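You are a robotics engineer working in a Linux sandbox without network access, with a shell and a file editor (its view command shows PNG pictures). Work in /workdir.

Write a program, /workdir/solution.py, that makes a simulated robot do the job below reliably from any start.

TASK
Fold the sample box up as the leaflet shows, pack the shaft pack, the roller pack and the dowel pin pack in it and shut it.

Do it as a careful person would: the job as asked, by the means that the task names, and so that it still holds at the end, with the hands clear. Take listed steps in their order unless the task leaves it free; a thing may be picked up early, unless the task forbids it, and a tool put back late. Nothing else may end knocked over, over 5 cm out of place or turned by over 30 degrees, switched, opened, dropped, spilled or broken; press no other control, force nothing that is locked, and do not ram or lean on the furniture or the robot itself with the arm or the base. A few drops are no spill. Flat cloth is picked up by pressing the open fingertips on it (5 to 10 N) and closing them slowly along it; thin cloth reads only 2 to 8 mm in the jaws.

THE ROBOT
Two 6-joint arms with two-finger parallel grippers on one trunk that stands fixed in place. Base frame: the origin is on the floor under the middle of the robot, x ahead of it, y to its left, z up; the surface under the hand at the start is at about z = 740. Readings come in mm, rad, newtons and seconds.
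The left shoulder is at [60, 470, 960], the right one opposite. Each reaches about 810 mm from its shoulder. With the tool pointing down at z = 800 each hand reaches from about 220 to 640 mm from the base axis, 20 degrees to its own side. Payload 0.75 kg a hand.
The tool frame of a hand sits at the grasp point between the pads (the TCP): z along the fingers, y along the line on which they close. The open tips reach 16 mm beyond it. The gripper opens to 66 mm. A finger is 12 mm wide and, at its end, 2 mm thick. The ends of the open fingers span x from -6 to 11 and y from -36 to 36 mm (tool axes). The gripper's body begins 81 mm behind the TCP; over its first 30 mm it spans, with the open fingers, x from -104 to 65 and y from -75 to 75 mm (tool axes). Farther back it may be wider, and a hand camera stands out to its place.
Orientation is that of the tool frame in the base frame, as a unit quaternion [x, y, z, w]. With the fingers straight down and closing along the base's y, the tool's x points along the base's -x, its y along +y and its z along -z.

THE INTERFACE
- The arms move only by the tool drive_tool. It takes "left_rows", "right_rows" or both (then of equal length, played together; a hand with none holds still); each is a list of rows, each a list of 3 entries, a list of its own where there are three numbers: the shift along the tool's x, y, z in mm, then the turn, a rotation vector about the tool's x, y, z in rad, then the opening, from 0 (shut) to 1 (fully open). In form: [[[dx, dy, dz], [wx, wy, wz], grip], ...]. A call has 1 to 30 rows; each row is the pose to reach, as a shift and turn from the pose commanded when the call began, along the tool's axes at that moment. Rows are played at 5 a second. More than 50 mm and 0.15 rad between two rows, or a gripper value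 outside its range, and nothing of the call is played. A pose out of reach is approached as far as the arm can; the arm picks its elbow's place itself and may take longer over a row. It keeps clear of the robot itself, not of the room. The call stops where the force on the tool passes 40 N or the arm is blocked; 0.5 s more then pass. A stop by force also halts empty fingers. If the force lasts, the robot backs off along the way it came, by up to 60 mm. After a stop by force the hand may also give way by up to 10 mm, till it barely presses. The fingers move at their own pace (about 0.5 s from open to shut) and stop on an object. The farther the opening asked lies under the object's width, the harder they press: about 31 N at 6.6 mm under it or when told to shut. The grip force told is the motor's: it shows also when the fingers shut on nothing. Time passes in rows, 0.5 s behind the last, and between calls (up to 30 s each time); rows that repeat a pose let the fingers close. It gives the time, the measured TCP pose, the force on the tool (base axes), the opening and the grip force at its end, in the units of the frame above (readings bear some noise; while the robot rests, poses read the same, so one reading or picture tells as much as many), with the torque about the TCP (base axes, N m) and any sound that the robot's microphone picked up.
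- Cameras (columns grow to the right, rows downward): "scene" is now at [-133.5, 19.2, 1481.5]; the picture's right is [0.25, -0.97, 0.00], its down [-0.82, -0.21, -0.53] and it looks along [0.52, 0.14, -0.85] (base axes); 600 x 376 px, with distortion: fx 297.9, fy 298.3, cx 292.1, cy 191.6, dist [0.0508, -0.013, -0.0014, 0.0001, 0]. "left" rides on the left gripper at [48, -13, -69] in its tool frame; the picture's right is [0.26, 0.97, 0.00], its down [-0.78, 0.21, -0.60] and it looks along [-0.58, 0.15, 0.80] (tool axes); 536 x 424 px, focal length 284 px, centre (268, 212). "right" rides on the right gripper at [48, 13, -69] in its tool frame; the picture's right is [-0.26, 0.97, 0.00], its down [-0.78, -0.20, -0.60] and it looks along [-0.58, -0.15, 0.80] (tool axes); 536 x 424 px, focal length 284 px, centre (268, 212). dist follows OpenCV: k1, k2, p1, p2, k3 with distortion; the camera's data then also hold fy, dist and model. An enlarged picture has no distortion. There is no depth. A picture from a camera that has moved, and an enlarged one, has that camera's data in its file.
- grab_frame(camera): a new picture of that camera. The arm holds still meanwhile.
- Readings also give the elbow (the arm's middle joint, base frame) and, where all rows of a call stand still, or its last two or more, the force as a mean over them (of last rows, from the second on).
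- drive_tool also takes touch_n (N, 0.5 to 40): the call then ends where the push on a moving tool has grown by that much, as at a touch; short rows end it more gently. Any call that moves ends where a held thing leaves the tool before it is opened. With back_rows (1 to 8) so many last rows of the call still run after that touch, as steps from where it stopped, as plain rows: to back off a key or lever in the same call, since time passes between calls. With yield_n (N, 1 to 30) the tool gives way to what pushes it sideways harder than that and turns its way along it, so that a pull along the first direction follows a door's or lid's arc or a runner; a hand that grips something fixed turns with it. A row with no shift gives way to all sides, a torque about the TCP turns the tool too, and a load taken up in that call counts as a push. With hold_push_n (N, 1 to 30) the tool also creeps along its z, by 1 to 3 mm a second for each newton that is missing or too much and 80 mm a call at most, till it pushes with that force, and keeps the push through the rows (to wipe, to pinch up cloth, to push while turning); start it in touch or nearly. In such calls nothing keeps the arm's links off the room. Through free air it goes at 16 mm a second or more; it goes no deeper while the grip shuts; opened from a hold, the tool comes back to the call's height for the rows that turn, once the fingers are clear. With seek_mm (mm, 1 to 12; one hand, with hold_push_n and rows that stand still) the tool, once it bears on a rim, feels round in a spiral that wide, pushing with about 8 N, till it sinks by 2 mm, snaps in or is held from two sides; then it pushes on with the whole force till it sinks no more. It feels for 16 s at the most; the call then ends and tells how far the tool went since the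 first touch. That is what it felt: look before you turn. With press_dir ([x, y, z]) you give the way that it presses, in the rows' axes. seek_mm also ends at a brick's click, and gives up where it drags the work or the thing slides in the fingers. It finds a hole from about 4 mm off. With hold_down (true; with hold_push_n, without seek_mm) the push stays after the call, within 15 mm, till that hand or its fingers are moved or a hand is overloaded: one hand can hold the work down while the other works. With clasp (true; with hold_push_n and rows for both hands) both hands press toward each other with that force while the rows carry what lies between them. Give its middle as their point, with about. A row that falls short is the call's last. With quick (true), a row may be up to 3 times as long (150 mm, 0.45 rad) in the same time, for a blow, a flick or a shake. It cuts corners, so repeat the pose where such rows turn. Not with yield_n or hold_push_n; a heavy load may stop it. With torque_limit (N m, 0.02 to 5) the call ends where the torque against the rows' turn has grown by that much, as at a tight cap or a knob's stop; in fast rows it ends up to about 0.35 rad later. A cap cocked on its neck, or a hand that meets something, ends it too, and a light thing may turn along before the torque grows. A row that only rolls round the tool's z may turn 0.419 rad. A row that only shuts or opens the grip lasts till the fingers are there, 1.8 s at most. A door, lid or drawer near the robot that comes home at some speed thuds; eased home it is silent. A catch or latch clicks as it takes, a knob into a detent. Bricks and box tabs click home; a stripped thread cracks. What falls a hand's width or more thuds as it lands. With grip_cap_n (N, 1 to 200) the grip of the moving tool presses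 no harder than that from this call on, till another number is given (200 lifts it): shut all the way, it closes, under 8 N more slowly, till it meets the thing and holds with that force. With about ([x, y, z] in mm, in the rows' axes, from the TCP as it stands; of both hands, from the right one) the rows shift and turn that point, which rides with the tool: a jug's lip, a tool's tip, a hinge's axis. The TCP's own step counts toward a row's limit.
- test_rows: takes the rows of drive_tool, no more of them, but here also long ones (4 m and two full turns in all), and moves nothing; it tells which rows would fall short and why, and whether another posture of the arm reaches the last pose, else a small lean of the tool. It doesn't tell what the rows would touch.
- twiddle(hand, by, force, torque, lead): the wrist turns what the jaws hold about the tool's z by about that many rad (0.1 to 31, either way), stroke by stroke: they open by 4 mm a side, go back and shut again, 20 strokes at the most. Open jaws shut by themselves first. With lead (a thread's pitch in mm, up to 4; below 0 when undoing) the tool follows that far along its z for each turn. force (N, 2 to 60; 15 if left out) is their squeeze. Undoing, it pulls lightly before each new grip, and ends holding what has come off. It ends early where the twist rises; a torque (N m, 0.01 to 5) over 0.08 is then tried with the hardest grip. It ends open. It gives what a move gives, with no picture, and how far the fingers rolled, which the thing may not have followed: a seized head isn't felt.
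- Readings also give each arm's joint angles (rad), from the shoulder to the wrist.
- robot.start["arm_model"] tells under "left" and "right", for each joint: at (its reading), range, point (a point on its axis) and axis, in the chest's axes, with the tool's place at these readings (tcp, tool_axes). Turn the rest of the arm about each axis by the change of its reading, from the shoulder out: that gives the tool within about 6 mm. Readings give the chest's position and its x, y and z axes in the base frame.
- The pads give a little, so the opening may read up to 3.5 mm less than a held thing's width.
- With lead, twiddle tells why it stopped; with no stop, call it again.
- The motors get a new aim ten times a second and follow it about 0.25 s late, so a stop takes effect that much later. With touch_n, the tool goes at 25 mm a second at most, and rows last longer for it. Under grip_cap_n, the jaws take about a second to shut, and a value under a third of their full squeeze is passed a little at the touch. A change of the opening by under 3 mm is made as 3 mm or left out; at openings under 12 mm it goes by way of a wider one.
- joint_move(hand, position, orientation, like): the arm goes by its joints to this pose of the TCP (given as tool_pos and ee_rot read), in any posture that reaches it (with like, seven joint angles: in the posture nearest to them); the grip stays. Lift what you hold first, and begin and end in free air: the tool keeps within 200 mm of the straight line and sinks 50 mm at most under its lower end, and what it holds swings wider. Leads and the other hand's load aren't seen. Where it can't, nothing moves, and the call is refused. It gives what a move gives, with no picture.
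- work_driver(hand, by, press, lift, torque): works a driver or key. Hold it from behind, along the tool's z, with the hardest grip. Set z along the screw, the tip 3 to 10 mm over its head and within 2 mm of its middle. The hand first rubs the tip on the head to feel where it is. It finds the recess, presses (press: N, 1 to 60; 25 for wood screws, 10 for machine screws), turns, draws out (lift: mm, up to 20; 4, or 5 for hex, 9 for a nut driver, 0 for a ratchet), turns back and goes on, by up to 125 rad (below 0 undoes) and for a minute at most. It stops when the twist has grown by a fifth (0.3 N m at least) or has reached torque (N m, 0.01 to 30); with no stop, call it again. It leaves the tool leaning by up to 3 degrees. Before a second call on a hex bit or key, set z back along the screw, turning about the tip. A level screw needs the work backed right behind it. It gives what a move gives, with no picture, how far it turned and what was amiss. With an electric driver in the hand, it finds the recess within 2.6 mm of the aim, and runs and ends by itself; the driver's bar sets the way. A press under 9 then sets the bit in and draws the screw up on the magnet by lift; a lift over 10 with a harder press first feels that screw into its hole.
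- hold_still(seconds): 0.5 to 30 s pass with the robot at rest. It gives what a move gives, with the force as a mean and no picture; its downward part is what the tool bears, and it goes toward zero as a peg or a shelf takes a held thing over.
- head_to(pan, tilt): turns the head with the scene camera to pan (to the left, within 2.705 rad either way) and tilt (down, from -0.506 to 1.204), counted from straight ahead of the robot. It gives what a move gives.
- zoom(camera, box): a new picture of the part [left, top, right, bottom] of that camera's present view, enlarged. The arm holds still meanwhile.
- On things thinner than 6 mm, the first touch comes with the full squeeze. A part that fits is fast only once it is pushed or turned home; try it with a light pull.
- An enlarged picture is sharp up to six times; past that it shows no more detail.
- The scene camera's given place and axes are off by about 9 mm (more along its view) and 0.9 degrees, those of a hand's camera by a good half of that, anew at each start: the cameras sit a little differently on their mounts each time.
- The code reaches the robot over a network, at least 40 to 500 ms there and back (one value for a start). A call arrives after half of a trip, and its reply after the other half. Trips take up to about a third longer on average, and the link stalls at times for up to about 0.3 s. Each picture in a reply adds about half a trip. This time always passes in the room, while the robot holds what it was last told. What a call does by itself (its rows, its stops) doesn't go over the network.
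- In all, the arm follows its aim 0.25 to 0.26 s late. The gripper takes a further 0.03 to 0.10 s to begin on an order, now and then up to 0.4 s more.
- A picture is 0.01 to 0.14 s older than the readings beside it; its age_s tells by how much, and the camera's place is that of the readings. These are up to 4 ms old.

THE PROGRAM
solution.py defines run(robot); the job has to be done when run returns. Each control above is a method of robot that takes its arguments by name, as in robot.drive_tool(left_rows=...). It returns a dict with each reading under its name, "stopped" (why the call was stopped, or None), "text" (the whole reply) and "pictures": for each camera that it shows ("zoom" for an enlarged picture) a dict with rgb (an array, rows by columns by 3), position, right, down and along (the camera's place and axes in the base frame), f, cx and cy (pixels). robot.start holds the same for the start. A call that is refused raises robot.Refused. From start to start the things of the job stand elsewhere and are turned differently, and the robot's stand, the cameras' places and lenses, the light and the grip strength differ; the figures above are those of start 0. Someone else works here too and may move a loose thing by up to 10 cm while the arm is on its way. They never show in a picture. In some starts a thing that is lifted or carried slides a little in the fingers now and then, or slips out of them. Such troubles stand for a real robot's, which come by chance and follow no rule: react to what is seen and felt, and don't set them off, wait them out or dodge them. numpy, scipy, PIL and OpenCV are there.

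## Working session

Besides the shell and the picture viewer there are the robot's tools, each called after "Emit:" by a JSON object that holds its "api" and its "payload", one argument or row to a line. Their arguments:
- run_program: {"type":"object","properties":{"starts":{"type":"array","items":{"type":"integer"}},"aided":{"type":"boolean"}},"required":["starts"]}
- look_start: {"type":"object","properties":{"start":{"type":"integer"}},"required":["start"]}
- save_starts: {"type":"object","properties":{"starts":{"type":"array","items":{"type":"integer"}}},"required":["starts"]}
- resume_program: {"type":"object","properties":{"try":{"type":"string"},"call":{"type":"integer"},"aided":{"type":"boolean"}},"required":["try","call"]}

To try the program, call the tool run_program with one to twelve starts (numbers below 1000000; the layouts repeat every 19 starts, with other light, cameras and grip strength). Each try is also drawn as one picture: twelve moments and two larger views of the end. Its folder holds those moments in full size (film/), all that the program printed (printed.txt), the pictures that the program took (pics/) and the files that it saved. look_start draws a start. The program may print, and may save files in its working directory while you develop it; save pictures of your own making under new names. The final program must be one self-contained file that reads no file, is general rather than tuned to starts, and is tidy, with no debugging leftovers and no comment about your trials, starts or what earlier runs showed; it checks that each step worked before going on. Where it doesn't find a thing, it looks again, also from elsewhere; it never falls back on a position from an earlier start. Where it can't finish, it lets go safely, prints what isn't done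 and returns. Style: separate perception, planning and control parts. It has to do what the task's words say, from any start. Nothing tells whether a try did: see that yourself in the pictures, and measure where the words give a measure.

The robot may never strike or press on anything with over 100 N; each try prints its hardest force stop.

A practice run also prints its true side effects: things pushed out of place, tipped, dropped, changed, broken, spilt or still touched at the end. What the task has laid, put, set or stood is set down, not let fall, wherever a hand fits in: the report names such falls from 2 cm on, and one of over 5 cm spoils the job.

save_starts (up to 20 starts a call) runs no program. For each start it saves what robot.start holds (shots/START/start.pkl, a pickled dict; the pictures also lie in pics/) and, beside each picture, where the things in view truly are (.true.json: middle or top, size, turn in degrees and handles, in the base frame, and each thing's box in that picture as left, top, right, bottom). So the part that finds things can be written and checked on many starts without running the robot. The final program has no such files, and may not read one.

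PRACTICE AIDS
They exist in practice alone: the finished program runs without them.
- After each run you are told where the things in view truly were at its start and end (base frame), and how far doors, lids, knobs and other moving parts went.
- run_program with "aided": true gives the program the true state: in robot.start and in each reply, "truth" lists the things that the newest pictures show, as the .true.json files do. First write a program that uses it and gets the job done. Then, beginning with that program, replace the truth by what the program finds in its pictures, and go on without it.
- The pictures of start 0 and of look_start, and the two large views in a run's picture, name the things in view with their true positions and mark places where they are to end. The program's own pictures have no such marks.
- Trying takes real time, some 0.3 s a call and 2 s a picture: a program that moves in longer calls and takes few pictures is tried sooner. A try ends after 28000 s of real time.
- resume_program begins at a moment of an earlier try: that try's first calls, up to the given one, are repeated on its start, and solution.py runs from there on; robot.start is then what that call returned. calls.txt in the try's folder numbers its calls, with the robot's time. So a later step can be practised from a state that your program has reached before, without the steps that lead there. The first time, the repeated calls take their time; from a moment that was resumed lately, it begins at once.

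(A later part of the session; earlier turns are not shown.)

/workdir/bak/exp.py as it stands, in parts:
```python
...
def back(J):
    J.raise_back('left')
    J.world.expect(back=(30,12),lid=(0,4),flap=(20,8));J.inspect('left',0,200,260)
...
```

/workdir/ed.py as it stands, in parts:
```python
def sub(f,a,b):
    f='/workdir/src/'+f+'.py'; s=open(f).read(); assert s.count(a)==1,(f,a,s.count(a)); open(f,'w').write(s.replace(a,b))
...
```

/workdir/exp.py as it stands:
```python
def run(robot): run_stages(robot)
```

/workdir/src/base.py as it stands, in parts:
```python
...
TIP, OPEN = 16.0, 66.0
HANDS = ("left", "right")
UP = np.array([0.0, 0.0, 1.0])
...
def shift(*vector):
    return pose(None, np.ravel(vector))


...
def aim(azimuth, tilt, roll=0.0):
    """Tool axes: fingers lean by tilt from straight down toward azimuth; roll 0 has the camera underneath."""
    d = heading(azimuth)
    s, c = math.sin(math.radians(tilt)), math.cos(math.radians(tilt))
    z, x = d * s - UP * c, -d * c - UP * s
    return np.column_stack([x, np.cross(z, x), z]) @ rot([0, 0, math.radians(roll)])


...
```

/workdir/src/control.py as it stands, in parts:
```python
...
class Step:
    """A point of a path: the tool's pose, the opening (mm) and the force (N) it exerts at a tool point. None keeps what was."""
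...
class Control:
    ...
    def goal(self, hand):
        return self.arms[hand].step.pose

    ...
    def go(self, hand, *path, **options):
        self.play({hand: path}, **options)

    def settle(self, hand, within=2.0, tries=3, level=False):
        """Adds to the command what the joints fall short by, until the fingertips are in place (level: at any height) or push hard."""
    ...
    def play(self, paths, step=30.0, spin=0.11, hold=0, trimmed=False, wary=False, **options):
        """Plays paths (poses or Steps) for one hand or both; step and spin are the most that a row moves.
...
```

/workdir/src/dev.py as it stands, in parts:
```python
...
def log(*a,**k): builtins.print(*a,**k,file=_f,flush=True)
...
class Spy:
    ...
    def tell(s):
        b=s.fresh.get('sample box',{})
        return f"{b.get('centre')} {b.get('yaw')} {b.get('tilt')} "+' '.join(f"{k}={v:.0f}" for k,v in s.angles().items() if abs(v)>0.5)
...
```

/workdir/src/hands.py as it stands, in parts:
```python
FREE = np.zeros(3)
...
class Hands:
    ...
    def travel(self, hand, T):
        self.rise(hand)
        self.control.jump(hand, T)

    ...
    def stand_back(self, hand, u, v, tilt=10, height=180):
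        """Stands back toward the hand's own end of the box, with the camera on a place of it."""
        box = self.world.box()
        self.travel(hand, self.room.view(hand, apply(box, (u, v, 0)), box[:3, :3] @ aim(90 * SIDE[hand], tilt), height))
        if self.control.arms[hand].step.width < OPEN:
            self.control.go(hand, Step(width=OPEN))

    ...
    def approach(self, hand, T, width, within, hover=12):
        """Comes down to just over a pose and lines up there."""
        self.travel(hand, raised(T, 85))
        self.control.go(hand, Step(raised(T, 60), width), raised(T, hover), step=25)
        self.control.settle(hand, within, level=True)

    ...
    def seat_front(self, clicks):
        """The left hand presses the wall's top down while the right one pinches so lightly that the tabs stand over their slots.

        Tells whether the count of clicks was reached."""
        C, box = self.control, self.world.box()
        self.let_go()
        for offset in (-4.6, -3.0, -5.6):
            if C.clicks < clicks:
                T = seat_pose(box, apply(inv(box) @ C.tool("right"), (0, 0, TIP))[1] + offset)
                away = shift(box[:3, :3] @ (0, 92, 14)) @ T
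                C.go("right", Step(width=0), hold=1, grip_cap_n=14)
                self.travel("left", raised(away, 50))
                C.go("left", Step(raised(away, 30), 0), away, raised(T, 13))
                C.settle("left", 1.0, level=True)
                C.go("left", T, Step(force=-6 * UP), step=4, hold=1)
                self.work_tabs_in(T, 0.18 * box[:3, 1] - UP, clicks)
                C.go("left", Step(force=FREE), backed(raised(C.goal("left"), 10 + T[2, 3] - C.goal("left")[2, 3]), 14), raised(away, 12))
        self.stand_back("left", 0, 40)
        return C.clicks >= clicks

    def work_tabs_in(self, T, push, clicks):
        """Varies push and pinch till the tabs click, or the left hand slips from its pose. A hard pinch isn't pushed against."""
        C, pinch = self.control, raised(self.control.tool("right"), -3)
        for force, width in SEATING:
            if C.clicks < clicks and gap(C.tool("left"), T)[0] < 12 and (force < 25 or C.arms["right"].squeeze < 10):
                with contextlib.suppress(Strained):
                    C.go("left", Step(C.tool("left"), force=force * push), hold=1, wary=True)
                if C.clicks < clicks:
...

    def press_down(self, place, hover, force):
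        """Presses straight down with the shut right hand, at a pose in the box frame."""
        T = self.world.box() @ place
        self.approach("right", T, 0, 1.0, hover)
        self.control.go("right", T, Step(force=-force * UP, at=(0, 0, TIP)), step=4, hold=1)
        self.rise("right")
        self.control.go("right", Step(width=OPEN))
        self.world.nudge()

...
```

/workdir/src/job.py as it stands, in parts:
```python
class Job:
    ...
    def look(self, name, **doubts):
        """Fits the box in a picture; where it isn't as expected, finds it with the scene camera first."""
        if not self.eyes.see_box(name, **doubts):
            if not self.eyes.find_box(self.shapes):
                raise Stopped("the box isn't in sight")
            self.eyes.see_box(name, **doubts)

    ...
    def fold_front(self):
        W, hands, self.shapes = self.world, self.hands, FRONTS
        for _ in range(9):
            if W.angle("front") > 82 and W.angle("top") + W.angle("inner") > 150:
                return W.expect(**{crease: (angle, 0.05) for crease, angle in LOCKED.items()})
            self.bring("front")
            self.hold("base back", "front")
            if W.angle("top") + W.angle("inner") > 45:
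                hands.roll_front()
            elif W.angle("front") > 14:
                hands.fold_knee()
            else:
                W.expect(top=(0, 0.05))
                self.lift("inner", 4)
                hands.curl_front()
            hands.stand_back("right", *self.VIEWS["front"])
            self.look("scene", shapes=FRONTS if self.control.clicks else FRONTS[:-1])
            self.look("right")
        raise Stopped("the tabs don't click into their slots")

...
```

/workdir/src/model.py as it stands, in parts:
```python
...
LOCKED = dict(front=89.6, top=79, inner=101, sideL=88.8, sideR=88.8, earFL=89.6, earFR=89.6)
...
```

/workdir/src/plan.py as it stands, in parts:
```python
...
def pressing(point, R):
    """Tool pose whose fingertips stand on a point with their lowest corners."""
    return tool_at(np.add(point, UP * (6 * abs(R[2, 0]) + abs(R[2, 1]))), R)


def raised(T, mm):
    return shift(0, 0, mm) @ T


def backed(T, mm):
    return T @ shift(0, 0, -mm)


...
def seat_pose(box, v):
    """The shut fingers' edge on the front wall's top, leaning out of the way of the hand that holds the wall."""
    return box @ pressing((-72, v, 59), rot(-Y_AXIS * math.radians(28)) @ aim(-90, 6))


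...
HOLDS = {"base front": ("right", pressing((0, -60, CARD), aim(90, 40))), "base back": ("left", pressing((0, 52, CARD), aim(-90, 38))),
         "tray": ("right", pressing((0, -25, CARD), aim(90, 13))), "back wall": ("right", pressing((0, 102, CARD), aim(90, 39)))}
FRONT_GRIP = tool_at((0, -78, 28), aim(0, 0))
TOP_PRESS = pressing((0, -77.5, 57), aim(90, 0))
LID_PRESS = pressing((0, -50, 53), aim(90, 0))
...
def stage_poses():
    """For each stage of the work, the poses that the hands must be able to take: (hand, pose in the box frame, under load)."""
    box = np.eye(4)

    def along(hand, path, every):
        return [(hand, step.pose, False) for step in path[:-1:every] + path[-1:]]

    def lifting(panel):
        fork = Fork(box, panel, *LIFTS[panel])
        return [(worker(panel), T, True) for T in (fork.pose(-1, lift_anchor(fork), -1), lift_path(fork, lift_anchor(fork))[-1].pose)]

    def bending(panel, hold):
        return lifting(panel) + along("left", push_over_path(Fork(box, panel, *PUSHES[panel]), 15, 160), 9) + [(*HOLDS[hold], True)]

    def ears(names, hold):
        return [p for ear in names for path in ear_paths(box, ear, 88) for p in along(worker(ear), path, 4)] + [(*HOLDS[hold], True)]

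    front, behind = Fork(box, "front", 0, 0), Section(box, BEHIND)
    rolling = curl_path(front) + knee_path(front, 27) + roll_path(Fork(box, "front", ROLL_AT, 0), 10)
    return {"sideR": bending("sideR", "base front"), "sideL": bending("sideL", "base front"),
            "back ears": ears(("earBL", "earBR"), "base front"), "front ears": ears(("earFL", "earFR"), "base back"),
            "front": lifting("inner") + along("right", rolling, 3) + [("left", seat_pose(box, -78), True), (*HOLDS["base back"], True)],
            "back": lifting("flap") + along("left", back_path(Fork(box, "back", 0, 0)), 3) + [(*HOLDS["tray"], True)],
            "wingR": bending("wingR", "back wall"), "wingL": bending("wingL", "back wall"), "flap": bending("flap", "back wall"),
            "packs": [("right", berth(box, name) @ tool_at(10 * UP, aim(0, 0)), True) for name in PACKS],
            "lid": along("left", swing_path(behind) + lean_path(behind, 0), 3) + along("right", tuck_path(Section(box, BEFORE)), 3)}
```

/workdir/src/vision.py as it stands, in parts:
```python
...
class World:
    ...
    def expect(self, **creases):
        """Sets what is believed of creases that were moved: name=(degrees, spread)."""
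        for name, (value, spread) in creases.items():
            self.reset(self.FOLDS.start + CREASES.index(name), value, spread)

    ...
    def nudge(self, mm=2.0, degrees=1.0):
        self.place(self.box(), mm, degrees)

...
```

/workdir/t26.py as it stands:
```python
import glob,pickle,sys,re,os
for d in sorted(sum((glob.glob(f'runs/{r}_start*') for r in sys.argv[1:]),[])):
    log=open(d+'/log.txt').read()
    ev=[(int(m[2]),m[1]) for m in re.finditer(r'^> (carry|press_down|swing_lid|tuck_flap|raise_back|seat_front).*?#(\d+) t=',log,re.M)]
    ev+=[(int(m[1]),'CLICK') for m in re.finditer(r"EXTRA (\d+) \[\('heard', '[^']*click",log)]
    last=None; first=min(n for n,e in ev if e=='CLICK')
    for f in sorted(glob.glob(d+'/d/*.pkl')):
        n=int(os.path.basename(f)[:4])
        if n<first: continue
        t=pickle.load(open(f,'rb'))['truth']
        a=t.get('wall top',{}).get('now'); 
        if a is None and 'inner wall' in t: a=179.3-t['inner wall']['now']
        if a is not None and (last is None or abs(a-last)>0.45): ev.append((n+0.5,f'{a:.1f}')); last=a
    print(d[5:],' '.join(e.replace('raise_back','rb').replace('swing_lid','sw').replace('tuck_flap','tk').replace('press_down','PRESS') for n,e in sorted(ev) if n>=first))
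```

```bash
cd /workdir && cp -r src bak/src_064 && cat ed.py dr && cat > /tmp/e1.py <<'EOF'
from ed import *
sub('plan','TOP_PRESS = pressing((0, -77.5, 57), aim(90, 0))','TOP_PRESS = pressing((65, -77.5, 57), aim(90, 0))')
sub('plan','[("left", seat_pose(box, -78), True), (*HOLDS["base back"], True)],','seating + [(*HOLDS["base back"], True)],')
sub('plan','''    return {"sideR": bending''','''    seating = [("left", seat_pose(box, -78), True), ("right", TOP_PRESS, True)]
    return {"sideR": bending''')
sub('hands','''                away = shift(box[:3, :3] @ (0, 92, 14)) @ T
                C.go("right", Step(width=0), hold=1, grip_cap_n=14)
                self.travel("left", raised(away, 50))
                C.go("left", Step(raised(away, 30), 0), away, raised(T, 13))
                C.settle("left", 1.0, level=True)
                C.go("left", T, Step(force=-6 * UP), step=4, hold=1)
                self.work_tabs_in(T, 0.18 * box[:3, 1] - UP, clicks)
                C.go("left", Step(force=FREE), backed(raised(C.goal("left"), 10 + T[2, 3] - C.goal("left")[2, 3]), 14), raised(away, 12))
        self.stand_back("left", 0, 40)
        return C.clicks >= clicks
''','''                C.go("right", Step(width=0), hold=1, grip_cap_n=14)
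                with self.left_on_top(T):
                    self.work_tabs_in(T, 0.18 * box[:3, 1] - UP, clicks)
        self.stand_back("left", 0, 40)
        return C.clicks >= clicks

    @contextlib.contextmanager
    def left_on_top(self, T):
        """The shut left hand comes across the tray, clear of the right one, onto the front wall's top; afterwards it goes back."""
        C, away = self.control, shift(self.world.box()[:3, :3] @ (0, 92, 14)) @ T
        self.travel("left", raised(away, 50))
        C.go("left", Step(raised(away, 30), 0), away, raised(T, 13))
        C.settle("left", 1.0, level=True)
        C.go("left", T, Step(force=-6 * UP, at=(0, 0, TIP)), step=4, hold=1)
        yield
        C.go("left", Step(force=FREE), backed(raised(C.goal("left"), 10 + T[2, 3] - C.goal("left")[2, 3]), 14), raised(away, 12))
''')
sub('hands','''    def press_down(self, place, hover, force):''','''    def flatten_top(self):
        """Both hands press the locked wall's top flat, which sinks the tabs all the way."""
        C, box = self.control, self.world.box()
        self.approach("right", box @ TOP_PRESS, 0, 1.0, hover=10)
        C.go("right", box @ TOP_PRESS, Step(force=-6 * UP, at=(0, 0, TIP)), step=4, hold=1)
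        with self.left_on_top(seat_pose(box, -79)), contextlib.suppress(Strained):
            for f in (16, 21, 26):
                C.play({hand: [Step(force=-f * UP)] for hand in HANDS}, hold=2, wary=True)
                self.control.robot.grab_frame(camera='scene'); log('  peek', self.control.robot.tell())
        self.stand_back("left", 0, 40)
        self.stand_back("right", 0, -100)
        self.world.nudge()

    def press_down(self, place, hover, force):''')
sub('job','''                return W.expect(**{crease: (angle, 0.05) for crease, angle in LOCKED.items()})
''','''                W.expect(**{crease: (angle, 0.05) for crease, angle in LOCKED.items()})
                hands.flatten_top()
                return self.look("right")
''')
sub('dev',"'press_down',","'press_down','flatten_top',")
EOF
PYTHONPATH=. python3 /tmp/e1.py && ./mk exp.py && ./dr 9 5 2>&1 | tail -30 | cut -c1-250
```

```text
def sub(f,a,b):
    f='/workdir/src/'+f+'.py'; s=open(f).read(); assert s.count(a)==1,(f,a,s.count(a)); open(f,'w').write(s.replace(a,b))
def cut(f,a,b,new):
    """replaces from the start of a up to the start of b (None: the end)"""
    f='/workdir/src/'+f+'.py'; s=open(f).read(); assert s.count(a)==1,(f,a,s.count(a)); i=s.index(a); j=len(s) if b is None else s.index(b,i+1); open(f,'w').write(s[:i]+new+s[j:])
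#!/bin/bash
cd /workdir; echo "$@" | tr ' ' '\n' | OMP_NUM_THREADS=1 xargs -P2 -I{} sh -c 'python3 dry.py {} > /tmp/dry_{}.txt 2>&1'; for s in "$@"; do cat /tmp/dry_$s.txt; done
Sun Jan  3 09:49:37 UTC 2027
start 9
  unsurveyed {'left': 0, 'right': 2}
  move sha [280, -40, 128] -> [322, -274, 0] ([0, 0, 0], 66, 0, np.True_)
  move rol [406, -105, 97] -> [448, -305, 90] ([0, 0, 0], 66, 0, np.True_)
  move dow [515, -56, -139] -> [532, -284, 0] ([-16, 0, 0], 66, 45, np.True_)
  stand [410, 163, -2] ['sideR', 'sideL', 'back ears'] 16 3s
  drag [449, 279, 33] [417, 185, 5] ['left']
  stand [413, -5, -6] ['front ears', 'front'] 10 1s
  stand [392, -77, -4] ['wingR', 'wingL', 'flap', 'packs', 'lid'] 16 2s
  ! tuck_flap:1968 jump right {'fing-flap': 10, 'fing-lid': 10}
  sim s 1158
start 5
  unsurveyed {'left': 0, 'right': 1}
  move dow [251, -273, -162] -> [280, -284, 0] ([8, 0, 0], 66, 0, np.True_)
  move rol [259, -85, -133] -> [379, -277, 0] ([8, 0, 0], 66, 0, np.True_)
  move sha [411, -79, -54] -> [526, -274, 0] ([0, 0, 0], 66, 0, np.True_)
  stand [320, 196, 9] ['sideR'] 16 0s
  stand [427, 53, 21] ['sideL'] 16 1s
  stand [392, -44, 5] ['back ears'] 5 1s
  ! drag:1721 go left+right {'body-earFR': 1}
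  stand [389, -2, 6] ['front'] 3 0s
  ! wedge:1800 go right {'roller pack': 2}
  ! press:1686 go right {'body-front': 6, 'body-top': 4, 'body-inner': 6}
  stand [373, -8, 7] ['wingR'] 16 0s
  ! stand_back:1650 go right {'body-front': 6, 'body-top': 4, 'body-inner': 6}
  stand [410, -83, 2] ['wingL', 'flap', 'packs', 'lid'] 16 1s
  ! tuck_flap:1968 jump right {'fing-flap': 10, 'fing-lid': 10}
  sim s 1220
```

Emit:
{"api": "run_program", "payload": {
  "starts": [28,43,46,50],
  "aided": true
}}

```text
start 28: the program ran to its end; ended at 957 s after 564 calls; force stops 3, the hardest at 46 N; side effects: none; picture: runs/065_start28/film.png
truly, at the start (base frame, mm): sample box middle [449.0, 279.0, 741.0], turned 33.0 degrees; shaft pack middle [280.0, -40.0, 752.0], turned 128.0 degrees; sample box inside top [449.0, 280.0, 743.0], turned 33.0 degrees; roller pack middle [406.0, -105.0, 754.0], turned 97.0 degrees; dowel pin pack middle [515.0, -56.0, 750.0], turned -139.0 degrees; sample box left side middle [346.0, 211.0, 741.0], turned to 0.0 degrees (shut 90.0, open 0.0); sample box left back ear middle [288.0, 301.0, 741.0], turned to 0.0 degrees (shut 90.0, open 0.0); sample box back wall middle [390.0, 369.0, 741.0], turned to -0.0 degrees (shut 90.0, open 0.0); sample box left front ear middle [405.0, 121.0, 741.0], turned to -0.0 degrees (shut 90.0, open 0.0); sample box front wall middle [509.0, 188.0, 741.0], turned to -0.0 degrees (shut 90.0, open 0.0); sample box left lid wing middle [238.0, 397.0, 741.0], turned to 0.0 degrees (shut 90.0, open 0.0); sample box lid middle [334.0, 455.0, 741.0], turned to 0.0 degrees (shut 90.0, open 0.0); sample box wall top middle [525.0, 163.0, 741.0], turned to -0.0 degrees (shut 90.0, open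 0.0); sample box right side middle [553.0, 346.0, 741.0], turned to 0.0 degrees (shut 90.0, open 0.0); sample box right back ear middle [494.0, 436.0, 741.0], turned to 0.0 degrees (shut 90.0, open 0.0); sample box inner wall middle [541.0, 138.0, 741.0], turned to -0.0 degrees (shut 90.0, open 0.0)
truly, at the end (base frame, mm): sample box middle [384.0, -69.0, 741.0], turned -3.0 degrees
truly, parts that move: sample box left side turns from 90 (shut) to 0 (open) degrees: 0 at the start, 0 to 156.8 on the way, 89.5 at the end; sample box left back ear turns from 90 (shut) to 0 (open) degrees: 0 at the start, -67.3 to 160.9 on the way, 90 at the end; sample box back wall turns from 90 (shut) to 0 (open) degrees: -0 at the start, -0.1 to 90.5 on the way, 90.3 at the end; sample box left front ear turns from 90 (shut) to 0 (open) degrees: -0 at the start, -67.7 to 164.2 on the way, 89.6 at the end; sample box front wall turns from 90 (shut) to 0 (open) degrees: -0 at the start, -0.1 to 90.5 on the way, 89.5 at the end; sample box left lid wing turns from 90 (shut) to 0 (open) degrees: 0 at the start, 0 to 170.9 on the way, 95 at the end; sample box lid turns from 90 (shut) to 0 (open) degrees: 0 at the start, -2.1 to 92.2 on the way, 92.2 at the end; sample box wall top turns from 90 (shut) to 0 (open) degrees: -0 at the start, -0.4 to 90.6 on the way, 86.5 at the end

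start 43: the program ran to its end; ended at 1028 s after 684 calls; force stops 7, the hardest at 51 N; side effects: none; picture: runs/065_start43/film.png
truly, at the start (base frame, mm): sample box middle [344.0, 237.0, 741.0], turned 10.0 degrees; shaft pack middle [411.0, -79.0, 752.0], turned -54.0 degrees; sample box inside top [343.0, 239.0, 743.0], turned 10.0 degrees; roller pack middle [259.0, -85.0, 754.0], turned -133.0 degrees; dowel pin pack middle [251.0, -273.0, 750.0], turned -162.0 degrees; leaflet middle [606.0, 296.0, 873.0], turned -83.0 degrees; sample box right side middle [465.0, 258.0, 741.0], turned to 0.0 degrees (shut 90.0, open 0.0); sample box right back ear middle [447.0, 364.0, 741.0], turned to 0.0 degrees (shut 90.0, open 0.0); sample box back wall middle [325.0, 344.0, 741.0], turned to -0.0 degrees (shut 90.0, open 0.0); sample box right front ear middle [483.0, 152.0, 741.0], turned to -0.0 degrees (shut 90.0, open 0.0); sample box front wall middle [362.0, 130.0, 741.0], turned to -0.0 degrees (shut 90.0, open 0.0); sample box wall top middle [367.0, 101.0, 741.0], turned to -0.0 degrees (shut 90.0, open 0.0); sample box right lid wing middle [418.0, 467.0, 741.0], turned to 0.0 degrees (shut 90.0, open 0.0); sample box inner wall middle [372.0, 72.0, 741.0], turned to -0.0 degrees (shut 90.0, open 0.0); sample box lid middle [308.0, 445.0, 741.0], turned to 0.0 degrees (shut 90.0, open 0.0); sample box left side middle [222.0, 216.0, 741.0], turned to 0.0 degrees (shut 90.0, open 0.0)
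truly, at the end (base frame, mm): sample box middle [431.0, -98.0, 741.0], turned 8.0 degrees; dowel pin pack middle [463.0, -109.0, 753.0], turned -82.0 degrees
truly, parts that move: sample box right side turns from 90 (shut) to 0 (open) degrees: 0 at the start, 0 to 160.6 on the way, 89.5 at the end; sample box right back ear turns from 90 (shut) to 0 (open) degrees: 0 at the start, -71.4 to 160.8 on the way, 89.5 at the end; sample box back wall turns from 90 (shut) to 0 (open) degrees: -0 at the start, -0.7 to 90.5 on the way, 87.6 at the end; sample box right front ear turns from 90 (shut) to 0 (open) degrees: -0 at the start, -75.9 to 159.5 on the way, 89.6 at the end; sample box front wall turns from 90 (shut) to 0 (open) degrees: -0 at the start, -0.1 to 90.6 on the way, 89.5 at the end; sample box wall top turns from 90 (shut) to 0 (open) degrees: -0 at the start, -0.3 to 91.9 on the way, 86.2 at the end; sample box right lid wing turns from 90 (shut) to 0 (open) degrees: 0 at the start, 0 to 169.4 on the way, 92.6 at the end; sample box inner wall turns from 90 (shut) to 0 (open) degrees: -0 at the start, -0 to 154.8 on the way, 93 at the end

start 46: the program ran to its end; ended at 878 s after 583 calls; force stops 3, the hardest at 46 N; side effects: none; picture: runs/065_start46/film.png
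truly, at the start (base frame, mm): sample box middle [452.0, 286.0, 741.0], turned 2.0 degrees; shaft pack middle [360.0, 72.0, 752.0], turned 2.0 degrees; sample box inside top [452.0, 288.0, 743.0], turned 2.0 degrees; roller pack middle [487.0, -61.0, 754.0], turned -93.0 degrees; dowel pin pack middle [596.0, -116.0, 750.0], turned -76.0 degrees; sample box back wall middle [449.0, 394.0, 741.0], turned to -0.0 degrees (shut 90.0, open 0.0); sample box left side middle [329.0, 282.0, 741.0], turned to 0.0 degrees (shut 90.0, open 0.0); sample box left back ear middle [326.0, 390.0, 741.0], turned to 0.0 degrees (shut 90.0, open 0.0); sample box right side middle [575.0, 290.0, 741.0], turned to 0.0 degrees (shut 90.0, open 0.0); sample box right back ear middle [572.0, 397.0, 741.0], turned to 0.0 degrees (shut 90.0, open 0.0); sample box front wall middle [455.0, 178.0, 741.0], turned to -0.0 degrees (shut 90.0, open 0.0); sample box lid middle [446.0, 497.0, 741.0], turned to 0.0 degrees (shut 90.0, open 0.0); sample box wall top middle [456.0, 148.0, 741.0], turned to -0.0 degrees (shut 90.0, open 0.0); sample box left front ear middle [332.0, 175.0, 741.0], turned to -0.0 degrees (shut 90.0, open 0.0); sample box left lid wing middle [333.0, 497.0, 741.0], turned to 0.0 degrees (shut 90.0, open 0.0); sample box right front ear middle [578.0, 182.0, 741.0], turned to -0.0 degrees (shut 90.0, open 0.0)
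truly, at the end (base frame, mm): sample box middle [444.0, -113.0, 741.0], turned 10.0 degrees; dowel pin pack middle [477.0, -119.0, 753.0], turned -80.0 degrees
truly, parts that move: sample box back wall turns from 90 (shut) to 0 (open) degrees: -0 at the start, -1.4 to 90.5 on the way, 90.3 at the end; sample box left side turns from 90 (shut) to 0 (open) degrees: 0 at the start, 0 to 155.1 on the way, 89.5 at the end; sample box left back ear turns from 90 (shut) to 0 (open) degrees: 0 at the start, -60.4 to 160 on the way, 89.8 at the end; sample box right side turns from 90 (shut) to 0 (open) degrees: 0 at the start, 0 to 160.3 on the way, 89.5 at the end; sample box right back ear turns from 90 (shut) to 0 (open) degrees: 0 at the start, -73.6 to 159.5 on the way, 89.8 at the end; sample box front wall turns from 90 (shut) to 0 (open) degrees: -0 at the start, -0.1 to 90.6 on the way, 89.5 at the end; sample box lid turns from 90 (shut) to 0 (open) degrees: 0 at the start, -2 to 92.2 on the way, 92.2 at the end; sample box wall top turns from 90 (shut) to 0 (open) degrees: -0 at the start, -0.1 to 90.2 on the way, 86.8 at the end

start 50: the program ran to its end; ended at 971 s after 597 calls; force stops 3, the hardest at 40 N; side effects: none; picture: runs/065_start50/film.png
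truly, at the start (base frame, mm): sample box middle [347.0, 155.0, 741.0], turned -19.0 degrees; shaft pack middle [289.0, -106.0, 752.0], turned 24.0 degrees; sample box inside top [348.0, 157.0, 743.0], turned -19.0 degrees; roller pack middle [338.0, -238.0, 754.0], turned 174.0 degrees; dowel pin pack middle [514.0, -202.0, 750.0], turned 32.0 degrees; sample box front wall middle [313.0, 53.0, 741.0], turned to -0.0 degrees (shut 90.0, open 0.0); sample box left side middle [231.0, 194.0, 741.0], turned to 0.0 degrees (shut 90.0, open 0.0); sample box wall top middle [303.0, 24.0, 741.0], turned to -0.0 degrees (shut 90.0, open 0.0); sample box back wall middle [382.0, 258.0, 741.0], turned to -0.0 degrees (shut 90.0, open 0.0); sample box inner wall middle [294.0, -4.0, 741.0], turned to -0.0 degrees (shut 90.0, open 0.0); sample box right side middle [464.0, 116.0, 741.0], turned to 0.0 degrees (shut 90.0, open 0.0); sample box right front ear middle [430.0, 14.0, 741.0], turned to -0.0 degrees (shut 90.0, open 0.0); sample box left back ear middle [265.0, 296.0, 741.0], turned to 0.0 degrees (shut 90.0, open 0.0); sample box right back ear middle [498.0, 218.0, 741.0], turned to 0.0 degrees (shut 90.0, open 0.0); sample box lid middle [415.0, 355.0, 741.0], turned to 0.0 degrees (shut 90.0, open 0.0); sample box left lid wing middle [309.0, 394.0, 741.0], turned to 0.0 degrees (shut 90.0, open 0.0)
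truly, at the end (base frame, mm): sample box middle [405.0, -84.0, 741.0], turned 0.0 degrees; shaft pack middle [405.0, -38.0, 755.0], turned 0.0 degrees
truly, parts that move: sample box front wall turns from 90 (shut) to 0 (open) degrees: -0 at the start, -0.1 to 90.5 on the way, 89.5 at the end; sample box left side turns from 90 (shut) to 0 (open) degrees: 0 at the start, 0 to 155.5 on the way, 89.5 at the end; sample box wall top turns from 90 (shut) to 0 (open) degrees: -0 at the start, -0.3 to 92.5 on the way, 89 at the end; sample box back wall turns from 90 (shut) to 0 (open) degrees: -0 at the start, -1.5 to 90.5 on the way, 87.6 at the end; sample box inner wall turns from 90 (shut) to 0 (open) degrees: -0 at the start, -0 to 154.8 on the way, 90.3 at the end; sample box right side turns from 90 (shut) to 0 (open) degrees: 0 at the start, 0 to 160.1 on the way, 89.5 at the end; sample box right front ear turns from 90 (shut) to 0 (open) degrees: -0 at the start, -74.9 to 161.2 on the way, 89.6 at the end; sample box left back ear turns from 90 (shut) to 0 (open) degrees: 0 at the start, -61.5 to 160.9 on the way, 89.5 at the end
```

```bash
cd /workdir; ./sm 65; python3 t26.py 065; for s in 28 43 46 50; do echo == $s; awk '/^> flatten_top/{p=1} /^== checkpoint fold_front/{p=0} p' runs/065_start$s/log.txt | grep -E 'flatten_top|peek|EXTRA|left_on_top' | sed -E 's/(side|ear)[A-Z]+=[0-9]+ ?//g' | cut -c1-150; done
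```

```text
## start28: drag:5 take_pack:6 lower_pack:6 
 EXTRA 182 ['stopped in row 20 (left hand): force at 45 N 
 EXTRA 184 ['stopped in row 3 (left hand): force at 40 N 
 EXTRA 268 ['stopped in row 2 (right hand): force at 46 N 
 EXTRA 318 [('heard', 'click, click')]
END 956.4 [384.0, -69.0, 741.0] -3.0 0 
== checkpoint shut call 564 t=956.4
## start43: carry:2 drag:5 p.sideL:2 take_pack:7 l.wingR:3 p.sideR:2 lower_pack:6 
 EXTRA 42 ['stopped in row 5 (right hand): force at 51 N 
 EXTRA 43 ['stopped in row 2 (right hand): force at 40 N 
Trying again, since stopped in row 2 (right hand): force at 40 N 
 EXTRA 153 ['stopped in row 14 (left hand): force at 40 N 
 EXTRA 206 ['stopped in row 20 (left hand): force at 40 N 
 EXTRA 208 ['stopped in row 4 (left hand): force at 40 N 
 EXTRA 391 ['stopped in row 2 (left hand): force at 40 N 
 EXTRA 393 [('heard', 'click, click'), 'stopped in row 8 (left hand): force at 40 N 
END 1027.8 [431.0, -98.0, 741.0] 8.0 0 
== checkpoint shut call 684 t=1027.8
## start46: drag:4 take_pack:6 lower_pack:6 
 EXTRA 158 ['stopped in row 27 (left hand): force at 46 N 
 EXTRA 160 ['stopped in row 3 (left hand): force at 40 N 
 EXTRA 322 [('heard', 'click, click')]
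 EXTRA 348 ['stopped in row 5 (right hand): force at 40 N 
END 877.5 [444.0, -113.0, 741.0] 10.0 0 
== checkpoint shut call 583 t=877.5
## start50: l.wingL:2 drag:3 l.sideR:2 take_pack:7 lower_pack:6 
 EXTRA 86 ['stopped in row 9 (right hand): the held thing left the tool
Trying again, since stopped in row 9 (right hand): the held thing left the tool
 EXTRA 206 ['stopped in row 20 (left hand): force at 40 N 
 EXTRA 208 ['stopped in row 3 (left hand): force at 40 N 
 EXTRA 220 ['stopped in row 5 (left hand): the held thing left the tool
 EXTRA 338 ['stopped in row 2 (left hand): force at 40 N 
 EXTRA 340 [('heard', 'click, click')]
END 970.7 [405.0, -84.0, 741.0] 0.0 0 
== checkpoint shut call 597 t=970.7
065_start28 CLICK 77.7 89.3 rb carry 86.6 PRESS sw tk
065_start43 CLICK 78.4 carry 90.8 88.6 rb carry 86.4 PRESS sw tk
065_start46 CLICK 78.2 88.9 rb carry 85.8 PRESS sw 86.9 tk
065_start50 CLICK 79.5 91.4 rb carry 89.1 PRESS sw tk
== 28
> flatten_top #327 t=563
   .329 flatten_top:1879 r tip=[ 64.4 -78.3  67. ] d=[-0.6 -0.8  0. ] f=[ 1.4  1.3 -1. ] w=0.0 F=5 g=24.7
   .330 flatten_top:1880 r tip=[ 63.9 -78.3  57.5] d=[-1.1 -0.8  0.5] f=[-0.1 -0.3 -4.8] w=0.0 F=14 g=24.7
   .332 left_on_top:1860 l tip=[-73.8 -77.3  71.9] d=[-1.8  1.7 -1.2] f=[0.1 0.  2.2] w=0.0 F=14 g=24.3
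   .333 left_on_top:1861 l tip=[-71.  -79.9  73.3] d=[ 1.  -0.9  0.3] f=[ 1.7 -2.5 -1.7] w=0.0 F=13 g=24.0
   .334 left_on_top:1861 l tip=[-71.1 -79.9  70.8] d=[ 0.9 -0.9 -2.2] f=[-1.6  2.5  4. ] w=0.0 F=15 g=24.1
   .335 left_on_top:1861 l tip=[-71.1 -79.2  71.2] d=[ 0.8 -0.2 -1.8] f=[-1.2  1.7  3. ] w=0.0 F=17 g=23.3
   .336 left_on_top:1862 l tip=[-72.8 -77.5  58.9] d=[-0.8  1.5 -1.2] f=[-0.7  1.  -4.2] w=0.0 F=15 g=23.6
   .337 flatten_top:1883 l tip=[-72.7 -76.8  58.2] d=[-0.7  2.2 -1.8] f=[ -0.7   1.2 -14.1] w=0.0 F=20 g=24.2
   .337 flatten_top:1883 r tip=[ 64.  -77.5  56.5] d=[-1.  -0.  -0.5] f=[ -2.2  -2.7 -12.1] w=0.0 F=22 g=25.0
  peek [409.0, 4.0, 741.0] -4.0 0 top=88 inner=93 front=90 
   .339 flatten_top:1883 l tip=[-72.6 -76.7  57.9] d=[-0.6  2.3 -2.1] f=[ -0.7   1.3 -19.5] w=0.0 F=23 g=24.0
   .339 flatten_top:1883 r tip=[ 64.1 -77.5  56.3] d=[-0.9 -0.  -0.7] f=[ -2.2  -2.7 -17.1] w=0.0 F=28 g=25.2
  peek [409.0, 5.0, 741.0] -4.0 0 top=90 inner=91 front=90 
   .341 flatten_top:1883 l tip=[-72.7 -76.7  57.9] d=[-0.7  2.3 -2.1] f=[ -0.8   1.3 -24.5] w=0.0 F=28 g=24.4
   .341 flatten_top:1883 r tip=[ 64.2 -77.5  56.2] d=[-0.8 -0.  -0.8] f=[ -2.2  -2.6 -22.1] w=0.0 F=28 g=25.3
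  peek [409.0, 5.0, 741.0] -4.0 0 top=90 inner=90 front=90 
   .343 left_on_top:1864 l tip=[-72.5  14.2  84.7] d=[-0.5  1.2 -1.4] f=[-0.1  0.   1.4] w=0.0 F=12 g=24.3
== 43
> flatten_top #402 t=605
   .404 flatten_top:1879 r tip=[ 64.3 -78.5  65.6] d=[-0.7 -1.  -1.4] f=[0.1 0.1 1.5] w=0.0 F=4 g=20.3
   .405 flatten_top:1879 r tip=[ 62.8 -80.7  62.7] d=[-2.2 -3.2 -4.3] f=[0.1 0.1 1.4] w=0.0 F=15 g=19.7
   .406 flatten_top:1879 r tip=[ 65.6 -78.4  64. ] d=[ 0.6 -0.9 -3. ] f=[-0.5 -0.3  1.6] w=0.0 F=16 g=20.2
   .407 flatten_top:1879 r tip=[ 66.9 -76.2  63.1] d=[ 1.9  1.3 -3.9] f=[-1.5 -1.1  0.8] w=0.0 F=15 g=19.6
   .408 flatten_top:1880 r tip=[ 65.4 -77.9  57.2] d=[ 0.4 -0.4  0.2] f=[-1.8 -1.6 -4.3] w=0.0 F=16 g=20.0
   .410 left_on_top:1860 l tip=[-73.  -78.3  71.7] d=[-1.   0.7 -1.4] f=[-1.   2.3  3.6] w=0.0 F=14 g=20.8
   .411 left_on_top:1861 l tip=[-72.5 -79.   72.1] d=[-0.5 -0.  -0.9] f=[-0.1  0.3  2.2] w=0.0 F=11 g=20.6
   .412 left_on_top:1862 l tip=[-72.8 -78.3  60.2] d=[-0.8  0.7  0.2] f=[ 0.6 -1.  -6.8] w=0.0 F=13 g=20.9
   .413 flatten_top:1883 l tip=[-72.9 -77.3  58.9] d=[-0.9  1.7 -1.2] f=[ -0.1   0.6 -15.1] w=0.0 F=21 g=19.9
   .413 flatten_top:1883 r tip=[ 65.7 -76.5  56.2] d=[ 0.7  1.  -0.8] f=[ -4.3  -3.7 -11.6] w=0.0 F=20 g=20.4
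  peek [394.0, 6.0, 742.0] 4.0 0 top=90 inner=90 front=90 
   .415 flatten_top:1883 l tip=[-73.  -77.3  58.9] d=[-1.   1.7 -1.2] f=[ -0.1   0.7 -20.1] w=0.0 F=24 g=20.2
   .415 flatten_top:1883 r tip=[ 65.8 -76.5  56.1] d=[ 0.8  1.  -0.9] f=[ -5.   -4.3 -16.1] w=0.0 F=27 g=20.1
  peek [394.0, 6.0, 742.0] 4.0 0 top=90 inner=90 front=90 
   .417 flatten_top:1883 l tip=[-73.  -77.2  58.7] d=[-1.   1.8 -1.3] f=[ -0.7   2.1 -24.1] w=0.0 F=33 g=20.1
   .417 flatten_top:1883 r tip=[ 65.9 -76.6  56. ] d=[ 0.9  0.9 -1. ] f=[ -5.   -4.3 -21.1] w=0.0 F=30 g=20.1
  peek [394.0, 6.0, 742.0] 4.0 0 top=91 inner=89 front=90 
   .419 left_on_top:1864 l tip=[-71.9  13.4  85.7] d=[ 0.1  0.4 -0.3] f=[-0.1 -0.2  1.5] w=0.0 F=12 g=20.4
== 46
> flatten_top #331 t=509
   .333 flatten_top:1879 r tip=[ 64.5 -78.8  65.2] d=[-0.5 -1.3 -1.8] f=[-2.  -2.6  4.4] w=0.0 F=3 g=22.8
   .334 flatten_top:1879 r tip=[ 63.  -81.1  62.2] d=[-2.  -3.6 -4.8] f=[ 1.1  1.3 -0.2] w=0.0 F=16 g=23.1
   .335 flatten_top:1879 r tip=[ 65.6 -77.4  63. ] d=[ 0.6  0.1 -4. ] f=[ 1.4  2.  -1.3] w=0.0 F=19 g=23.1
   .336 flatten_top:1880 r tip=[ 65.4 -77.2  57.6] d=[0.4 0.3 0.6] f=[-0.3 -0.4 -6.5] w=0.0 F=19 g=23.1
   .338 left_on_top:1860 l tip=[-72.5 -76.7  73.3] d=[-0.5  2.3  0.2] f=[-2.2  2.7  3.9] w=0.0 F=12 g=23.8
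   .339 left_on_top:1861 l tip=[-71.4 -78.   73.6] d=[0.6 1.  0.6] f=[-2.   2.3  4.1] w=0.0 F=12 g=23.8
   .340 left_on_top:1861 l tip=[-71.4 -79.4  74.7] d=[ 0.6 -0.4  1.7] f=[-1.3  1.3  2.1] w=0.0 F=12 g=23.8
   .341 left_on_top:1862 l tip=[-73.3 -77.4  56.5] d=[-1.3  1.6 -3.5] f=[-0.3  0.4 -3. ] w=0.0 F=8 g=24.7
   .342 flatten_top:1883 l tip=[-73.2 -76.8  55.8] d=[-1.2  2.2 -4.2] f=[ -0.3   0.3 -13. ] w=0.0 F=19 g=24.1
   .342 flatten_top:1883 r tip=[ 65.6 -76.7  57. ] d=[0.6 0.8 0. ] f=[ -3.2  -4.  -12.3] w=0.0 F=20 g=23.0
  peek [415.0, 14.0, 742.0] -8.0 0 top=84 inner=96 front=90 
   .344 flatten_top:1883 l tip=[-73.2 -76.5  55.3] d=[-1.2  2.5 -4.7] f=[ -0.3   0.4 -18. ] w=0.0 F=22 g=23.0
   .344 flatten_top:1883 r tip=[ 65.5 -76.4  56.7] d=[ 0.5  1.1 -0.3] f=[ -3.5  -4.4 -16.9] w=0.0 F=23 g=22.6
  peek [415.0, 14.0, 741.0] -8.0 0 top=89 inner=92 front=90 
   .346 flatten_top:1883 l tip=[-73.1 -76.4  55.1] d=[-1.1  2.6 -4.9] f=[ -1.4   1.9 -22.6] w=0.0 F=29 g=23.7
   .346 flatten_top:1883 r tip=[ 65.5 -76.7  56.6] d=[ 0.5  0.8 -0.4] f=[ -4.  -5. -21.] w=0.0 F=37 g=22.5
  peek [415.0, 14.0, 741.0] -8.0 0 top=90 inner=90 front=90 
   EXTRA 348 ['stopped in row 5 (right hand): the force on the tool passed its limit at 40 N (the readings are from after the stop); the commanded pos
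   .350 left_on_top:1864 l tip=[-74.5  15.1  80.1] d=[-2.5  2.1 -5.9] f=[-1.4  1.6  5.7] w=0.0 F=11 g=24.0
   .350 left_on_top:1864 l tip=[-74.5  15.1  80.1] d=[-2.5  2.1 -5.9] f=[-1.4  1.6  5.7] w=0.0 F=11 g=24.0
== 50
> flatten_top #349 t=570
   .351 flatten_top:1879 r tip=[ 64.  -79.4  66.7] d=[-1.  -1.9 -0.3] f=[0.7 0.8 0.9] w=0.0 F=3 g=19.8
   .352 flatten_top:1879 r tip=[ 61.8 -81.6  60.6] d=[-3.2 -4.1 -6.4] f=[-1.5 -1.1  2.6] w=0.0 F=15 g=20.2
   .353 flatten_top:1879 r tip=[ 63.2 -77.8  61. ] d=[-1.8 -0.3 -6. ] f=[-1.1 -1.   3.5] w=0.0 F=16 g=19.6
   .354 flatten_top:1879 r tip=[ 65.6 -76.5  61.3] d=[ 0.6  1.  -5.7] f=[-0.7 -0.7  1.3] w=0.0 F=17 g=19.4
   .355 flatten_top:1880 r tip=[ 64.9 -76.8  57.6] d=[-0.1  0.7  0.6] f=[-2.1 -2.2 -4.1] w=0.0 F=16 g=19.8
   .357 left_on_top:1860 l tip=[-73.6 -78.1  71.2] d=[-1.6  0.9 -1.8] f=[-1.   1.8  3.5] w=0.0 F=15 g=20.4
   .358 left_on_top:1861 l tip=[-72.  -79.3  72.3] d=[-0.  -0.3 -0.7] f=[ 1.6 -3.  -0.4] w=0.0 F=14 g=19.6
   .359 left_on_top:1862 l tip=[-72.5 -77.4  60.2] d=[-0.5  1.6  0.2] f=[-0.5  0.8 -5. ] w=0.0 F=12 g=20.3
   .360 flatten_top:1883 l tip=[-72.5 -77.   58.8] d=[-0.5  2.  -1.2] f=[ -1.1   1.9 -13.7] w=0.0 F=23 g=19.9
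   .360 flatten_top:1883 r tip=[ 65.3 -76.6  56.6] d=[ 0.3  0.9 -0.4] f=[ -3.   -2.9 -12.6] w=0.0 F=19 g=20.2
  peek [422.0, -10.0, 742.0] -3.0 0 top=90 inner=91 front=90 
   .362 flatten_top:1883 l tip=[-72.5 -76.7  58.6] d=[-0.5  2.3 -1.4] f=[ -1.    1.8 -19.2] w=0.0 F=28 g=20.1
   .362 flatten_top:1883 r tip=[ 65.4 -76.2  56.5] d=[ 0.4  1.3 -0.5] f=[ -3.9  -3.8 -16.9] w=0.0 F=30 g=19.8
  peek [422.0, -10.0, 742.0] -3.0 0 top=90 inner=90 front=90 
   .364 flatten_top:1883 l tip=[-72.3 -77.3  58.2] d=[-0.3  1.7 -1.8] f=[ -1.6   3.3 -24. ] w=0.0 F=34 g=19.9
   .364 flatten_top:1883 r tip=[ 65.4 -76.5  56.5] d=[ 0.4  1.  -0.5] f=[ -5.5  -5.4 -19.4] w=0.0 F=30 g=19.5
  peek [422.0, -10.0, 742.0] -3.0 0 top=92 inner=89 front=90 
   .366 left_on_top:1864 l tip=[-72.8  14.4  84.8] d=[-0.8  1.4 -1.2] f=[-0.6  1.1  1.5] w=0.0 F=13 g=19.5
```

```bash
cd /workdir && ./seg 65 43 34 56 | cut -c1-200; echo; ./seg 65 28 262 274 | cut -c1-200
```

```text
 #36 shaft pack scene [412.8 -83. 740. 126.3] m=0.96 seen=1.00 h=24.0 err=[1.8 -4. 0.3] z=752.0
 #36 roller pack scene [260.6 -87.8 740. 47.2] m=0.96 seen=0.98 h=28.0 err=[1.6 -2.8 0.2] z=754.0
 #36 dowel pin pack scene [253.4 -273.9 740. 16.6] m=0.96 seen=0.90 h=20.0 err=[2.4 -0.9 -1.4] z=750.0
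== checkpoint look_round call 36 t=40.9
 #38 dowel pin pack right [256.7 -274.5 740. 18.6] m=0.97 seen=1.00 h=20.0 err=[5.7 -1.5 0.6] z=750.0
 .40 2087 r tip=[-173.4 -486.1 47.3] d=[-1.4 -0.3 1.7] f=[1. 0.9 -4.] w=66.0 F=4 g=0.0
 #41 dowel pin pack right [256.1 -270.2 740. 18.6] m=0.98 seen=1.00 h=20.0 err=[3.1 -26.2 -2.4] z=750.0
> take_pack [258.8 -273.8 763.4 18.6 8.] [258.8 -273.8 763.4 18.6 8.] 44.0 48 #41 t=47
 EXTRA 42 ['stopped in row 5 (right hand): 51 N 
 EXTRA 43 ['stopped in row 2 (right hand): 40 N 
 .43 1910 r tip=[-170.4 -485. 19.1] d=[0. 0. 0.] f=[-1.9 -1.7 3.8] w=65.6 F=7 g=0.1
 .43 1910 r tip=[-170.4 -485. 19.1] d=[0. 0. 0.] f=[-1.9 -1.7 3.8] w=65.6 F=7 g=0.1
Trying again, since stopped in row 2 (right hand): 40 N 
> withdraw #43 t=50
 .44 1667 r tip=[-168.3 -485.1 57.5] d=[-1.8 -0.3 -1.3] f=[-0.9 -1.4 6.9] w=66.0 F=6 g=0.0
 .45 1668 r tip=[-167.4 -485.3 157.7] d=[-0.9 -0.6 -2.3] f=[-3.2 -2.3 7.8] w=66.0 F=6 g=0.1
 .47 1672 l tip=[-34.3 336.5 243.8] d=[-1.3 -0.7 -0.2] f=[1.4 0.8 -1.6] w=66.0 F=3 g=0.1
 .49 1672 r tip=[-216.4 -766.2 243.2] d=[-1.3 1.8 -0.8] f=[1.8 -1.4 -1.2] w=66.0 F=6 g=0.0
 #52 t=60 820 scene s=0.93 n=227 z=0 [347.6 232.8 9.4] err=[3.6 -4.2 -0.6]
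 #53 shaft pack scene [412.4 -82.5 740. 126.] m=0.96 seen=1.00 h=24.0 err=[1.4 -3.5 0.] z=752.0
 #53 roller pack scene [260.8 -88. 740. 47.] m=0.95 seen=0.98 h=28.0 err=[1.8 -3. 0.] z=754.0
 #53 dowel pin pack scene [258.1 -214.5 740. 21.1] m=0.94 seen=0.95 h=20.0 err=[3.1 -1.5 -0.9] z=750.0
 #55 dowel pin pack right [260.9 -215.1 740. 22.4] m=0.97 seen=1.00 h=20.0 err=[5.9 -2.1 0.4] z=750.0

 #262 t=449 2187 right s=0.88 n=125 z=1 [412.4 -0.7 -4.7] err=[3.4 -3.7 -0.7]
== checkpoint fold_ears call 262 t=448.7
> lift_edge inner 14 2.9 #262 t=449
 .264 1746 r tip=[-0.6 -172.2 15.1] d=[-0.6 -0.2 0.7] f=[1. 1.2 -2.3] w=65.6 F=4 g=0.1
 .265 1747 r tip=[-1.6 -172.5 2.3] d=[-1.6 -0.5 -0.1] f=[-0.1 -0.3 -14.5] w=66.0 F=20 g=1.6
 .266 1750 r tip=[-2.4 -165.5 2.5] d=[-0.7 0.2 -0.] f=[-3.2 1.4 -21.] w=51.6 F=27 g=13.0
 .267 1753 r tip=[-2.5 -161.3 18.5] d=[-0.5 -1.1 -0.6] f=[-1. 3.3 -23.8] w=48.4 F=34 g=13.4
 EXTRA 268 ['stopped in row 2 (right hand): 46 N 
 .269 955 l tip=[-1.2 51.3 9.1] d=[-0. -0.3 2.4] f=[-2.9 3. -16.4] w=2.0 F=21 g=0.2
 .270 1755 r tip=[3.1 -156. 28.7] d=[5. 4.2 6.7] f=[-1.2 -0.9 -8.6] w=52.4 F=15 g=0.0
 .270 1755 r tip=[3.1 -156. 28.7] d=[5. 4.2 6.7] f=[-1.2 -0.9 -8.6] w=52.4 F=15 g=0.0
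 .271 1756 r tip=[1.5 -143.8 126.5] d=[3.5 1.7 7.2] f=[-1.4 -1.4 -6.6] w=66.0 F=5 g=0.1
 #273 t=471 2148 right s=0.76 n=113 z=3 [412. 1.1 -4.5] err=[3. -1.9 -0.5] inner=10/14
> curl_front #273 t=471
```

```bash
cd /workdir && grep -E '^> (lift_edge|push_over|carry|drag)|  stand|^  #.*(side|wing)' runs/065_start43/log.txt | awk '/^> /{p=1} p' | sed -E 's/ s=[0-9.]+ n=[0-9]+ z=[0-9]+//; s/err=\[[^]]*\]//; s/(ear[A-Z]+|front|top|inner)=[-0-9~\/]+ ?//g; s/  +/ /g' | cut -c1-130 | awk 'NR<=24 || /wingR/ || /^> carry/' | head -44
```

```text
> drag [ 334.7 206.3 740. -178.3 0. ] #115 t=147
> lift_edge sideR 12 4.4 #125 t=161
 #137 t=181 lift:2148 left [323.4 204.8 4.4] sideR=14/16
 #142 t=187 hold:2137 left [322.9 205.3 4.3] sideR=14/16
> push_over sideR 163.768115942029 #142 t=187
 #149 t=201 bend:2164 left [321.6 206.1 4.2] sideR=74/76 
> push_over sideR 174 #149 t=201
 #158 t=216 bend:2164 left [321.2 205.4 4.2] sideR=86/88 
 stand [431. 38.6 22.7] ['sideL'] 16
> drag [ 431. 38.6 740. -157.3 0. ] #161 t=222
 #172 t=238 bring:2127 scene [392.2 101.4 15.1] sideR=86/88 
 #173 t=238 bring:2128 right [392.2 100.7 15. ] sideR=86/88 
> drag [ 431. 38.6 740. -157.3 0. ] #173 t=238
 #184 t=253 bring:2127 scene [432.2 40. 22.3] sideR=86 
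 #185 t=253 bring:2128 right [432.2 39.5 22.3] sideR=86 
> lift_edge sideL 14 2.9 #185 t=253
 #197 t=273 lift:2148 left [435. 39.9 22. ] sideR=86 sideL=19
 #202 t=279 hold:2137 left [435.6 39.9 22. ] sideR=86/88 sideL=19
> push_over sideL 172.46376811594203 #202 t=279
 #212 t=297 bend:2164 left [436.6 39.6 21.8] sideR=86/88 sideL=85/88 
> push_over sideL 174 #212 t=297
 #219 t=308 bend:2164 left [437. 39.7 22. ] sideR=86/88 sideL=95/91 
 stand [402.3 -40.3 6.6] ['back ears'] 7
> drag [ 402.3 -40.3 740. -173.4 0. ] #222 t=314
 stand [390.1 1. 9.5] ['back', 'wingR'] 16
> carry [ 390.1 1. 740. -170.5 0. ] #426 t=636
> lift_edge wingR 12 2.9 #473 t=714
 #486 t=734 lift:2148 left [392.6 -0.8 8.2] base=24 back=0/22 flap=19 sideR=89 wingR=-2 sideL=89 
> lift_edge wingR 11 2.9 #486 t=734
 #499 t=755 lift:2148 left [392.5 -0.7 8.2] base=24 back=0/22 flap=19 sideR=89 wingR=-1 sideL=89 
> lift_edge wingR 12 4.4 #499 t=755
 #511 t=773 lift:2148 left [392.9 -0.5 9. ] base=24 back=0/22 flap=19 sideR=89 wingR=15~2/20 sideL=89 
> push_over wingR 166.66666666666669 #511 t=773
 #523 t=791 bend:2164 left [392.4 1.2 8.8] base=24 back=0/22 flap=19 sideR=89 wingR=92 sideL=89 
> carry [ 434.2 -100.5 740. -172.9 0. ] #527 t=799
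 #535 t=813 bring:2127 scene [ 434.2 -101.2 7.7] back=25 flap=19 sideR=89 wingR=91 sideL=89 
 #536 t=813 bring:2128 right [ 434.4 -101.5 7.7] back=24 flap=19 sideR=89 wingR=91/93 sideL=89 
 #541 t=819 hold:2137 left [ 433.8 -103.6 7.5] base=24~4 back=0/24 flap=19 sideR=89 wingR=91/93 sideL=89 
 #554 t=839 lift:2148 left [ 434.2 -103.7 7.5] base=24~4 back=0/24 flap=19 sideR=89 wingR=91/93 sideL=89 wingL=21~3
 #564 t=855 bend:2164 left [ 433.9 -103.8 7.2] base=24~4 back=0/24 flap=19 sideR=89 wingR=91/93 sideL=89 wingL=96~5
 #573 t=870 bend:2164 left [ 434.1 -103.1 7.5] base=26 back=0/24 flap=59/64 sideR=89 wingR=91 sideL=89 wingL=93
 #580 t=879 stow:2243 right [ 434.1 -102.5 7.4] back=27 flap=59 sideR=89 wingR=91/93 sideL=89 wingL=93
 #594 t=899 move_pack:2090 scene [ 434.3 -102.2 7.5] back=26 flap=60 sideR=89 wingR=91/93 sideL=89 wingL=93
 #606 t=913 stow:2243 right [ 434.2 -102.1 7.4] back=26 flap=60 sideR=89 wingR=91/93 sideL=89 wingL=93
```

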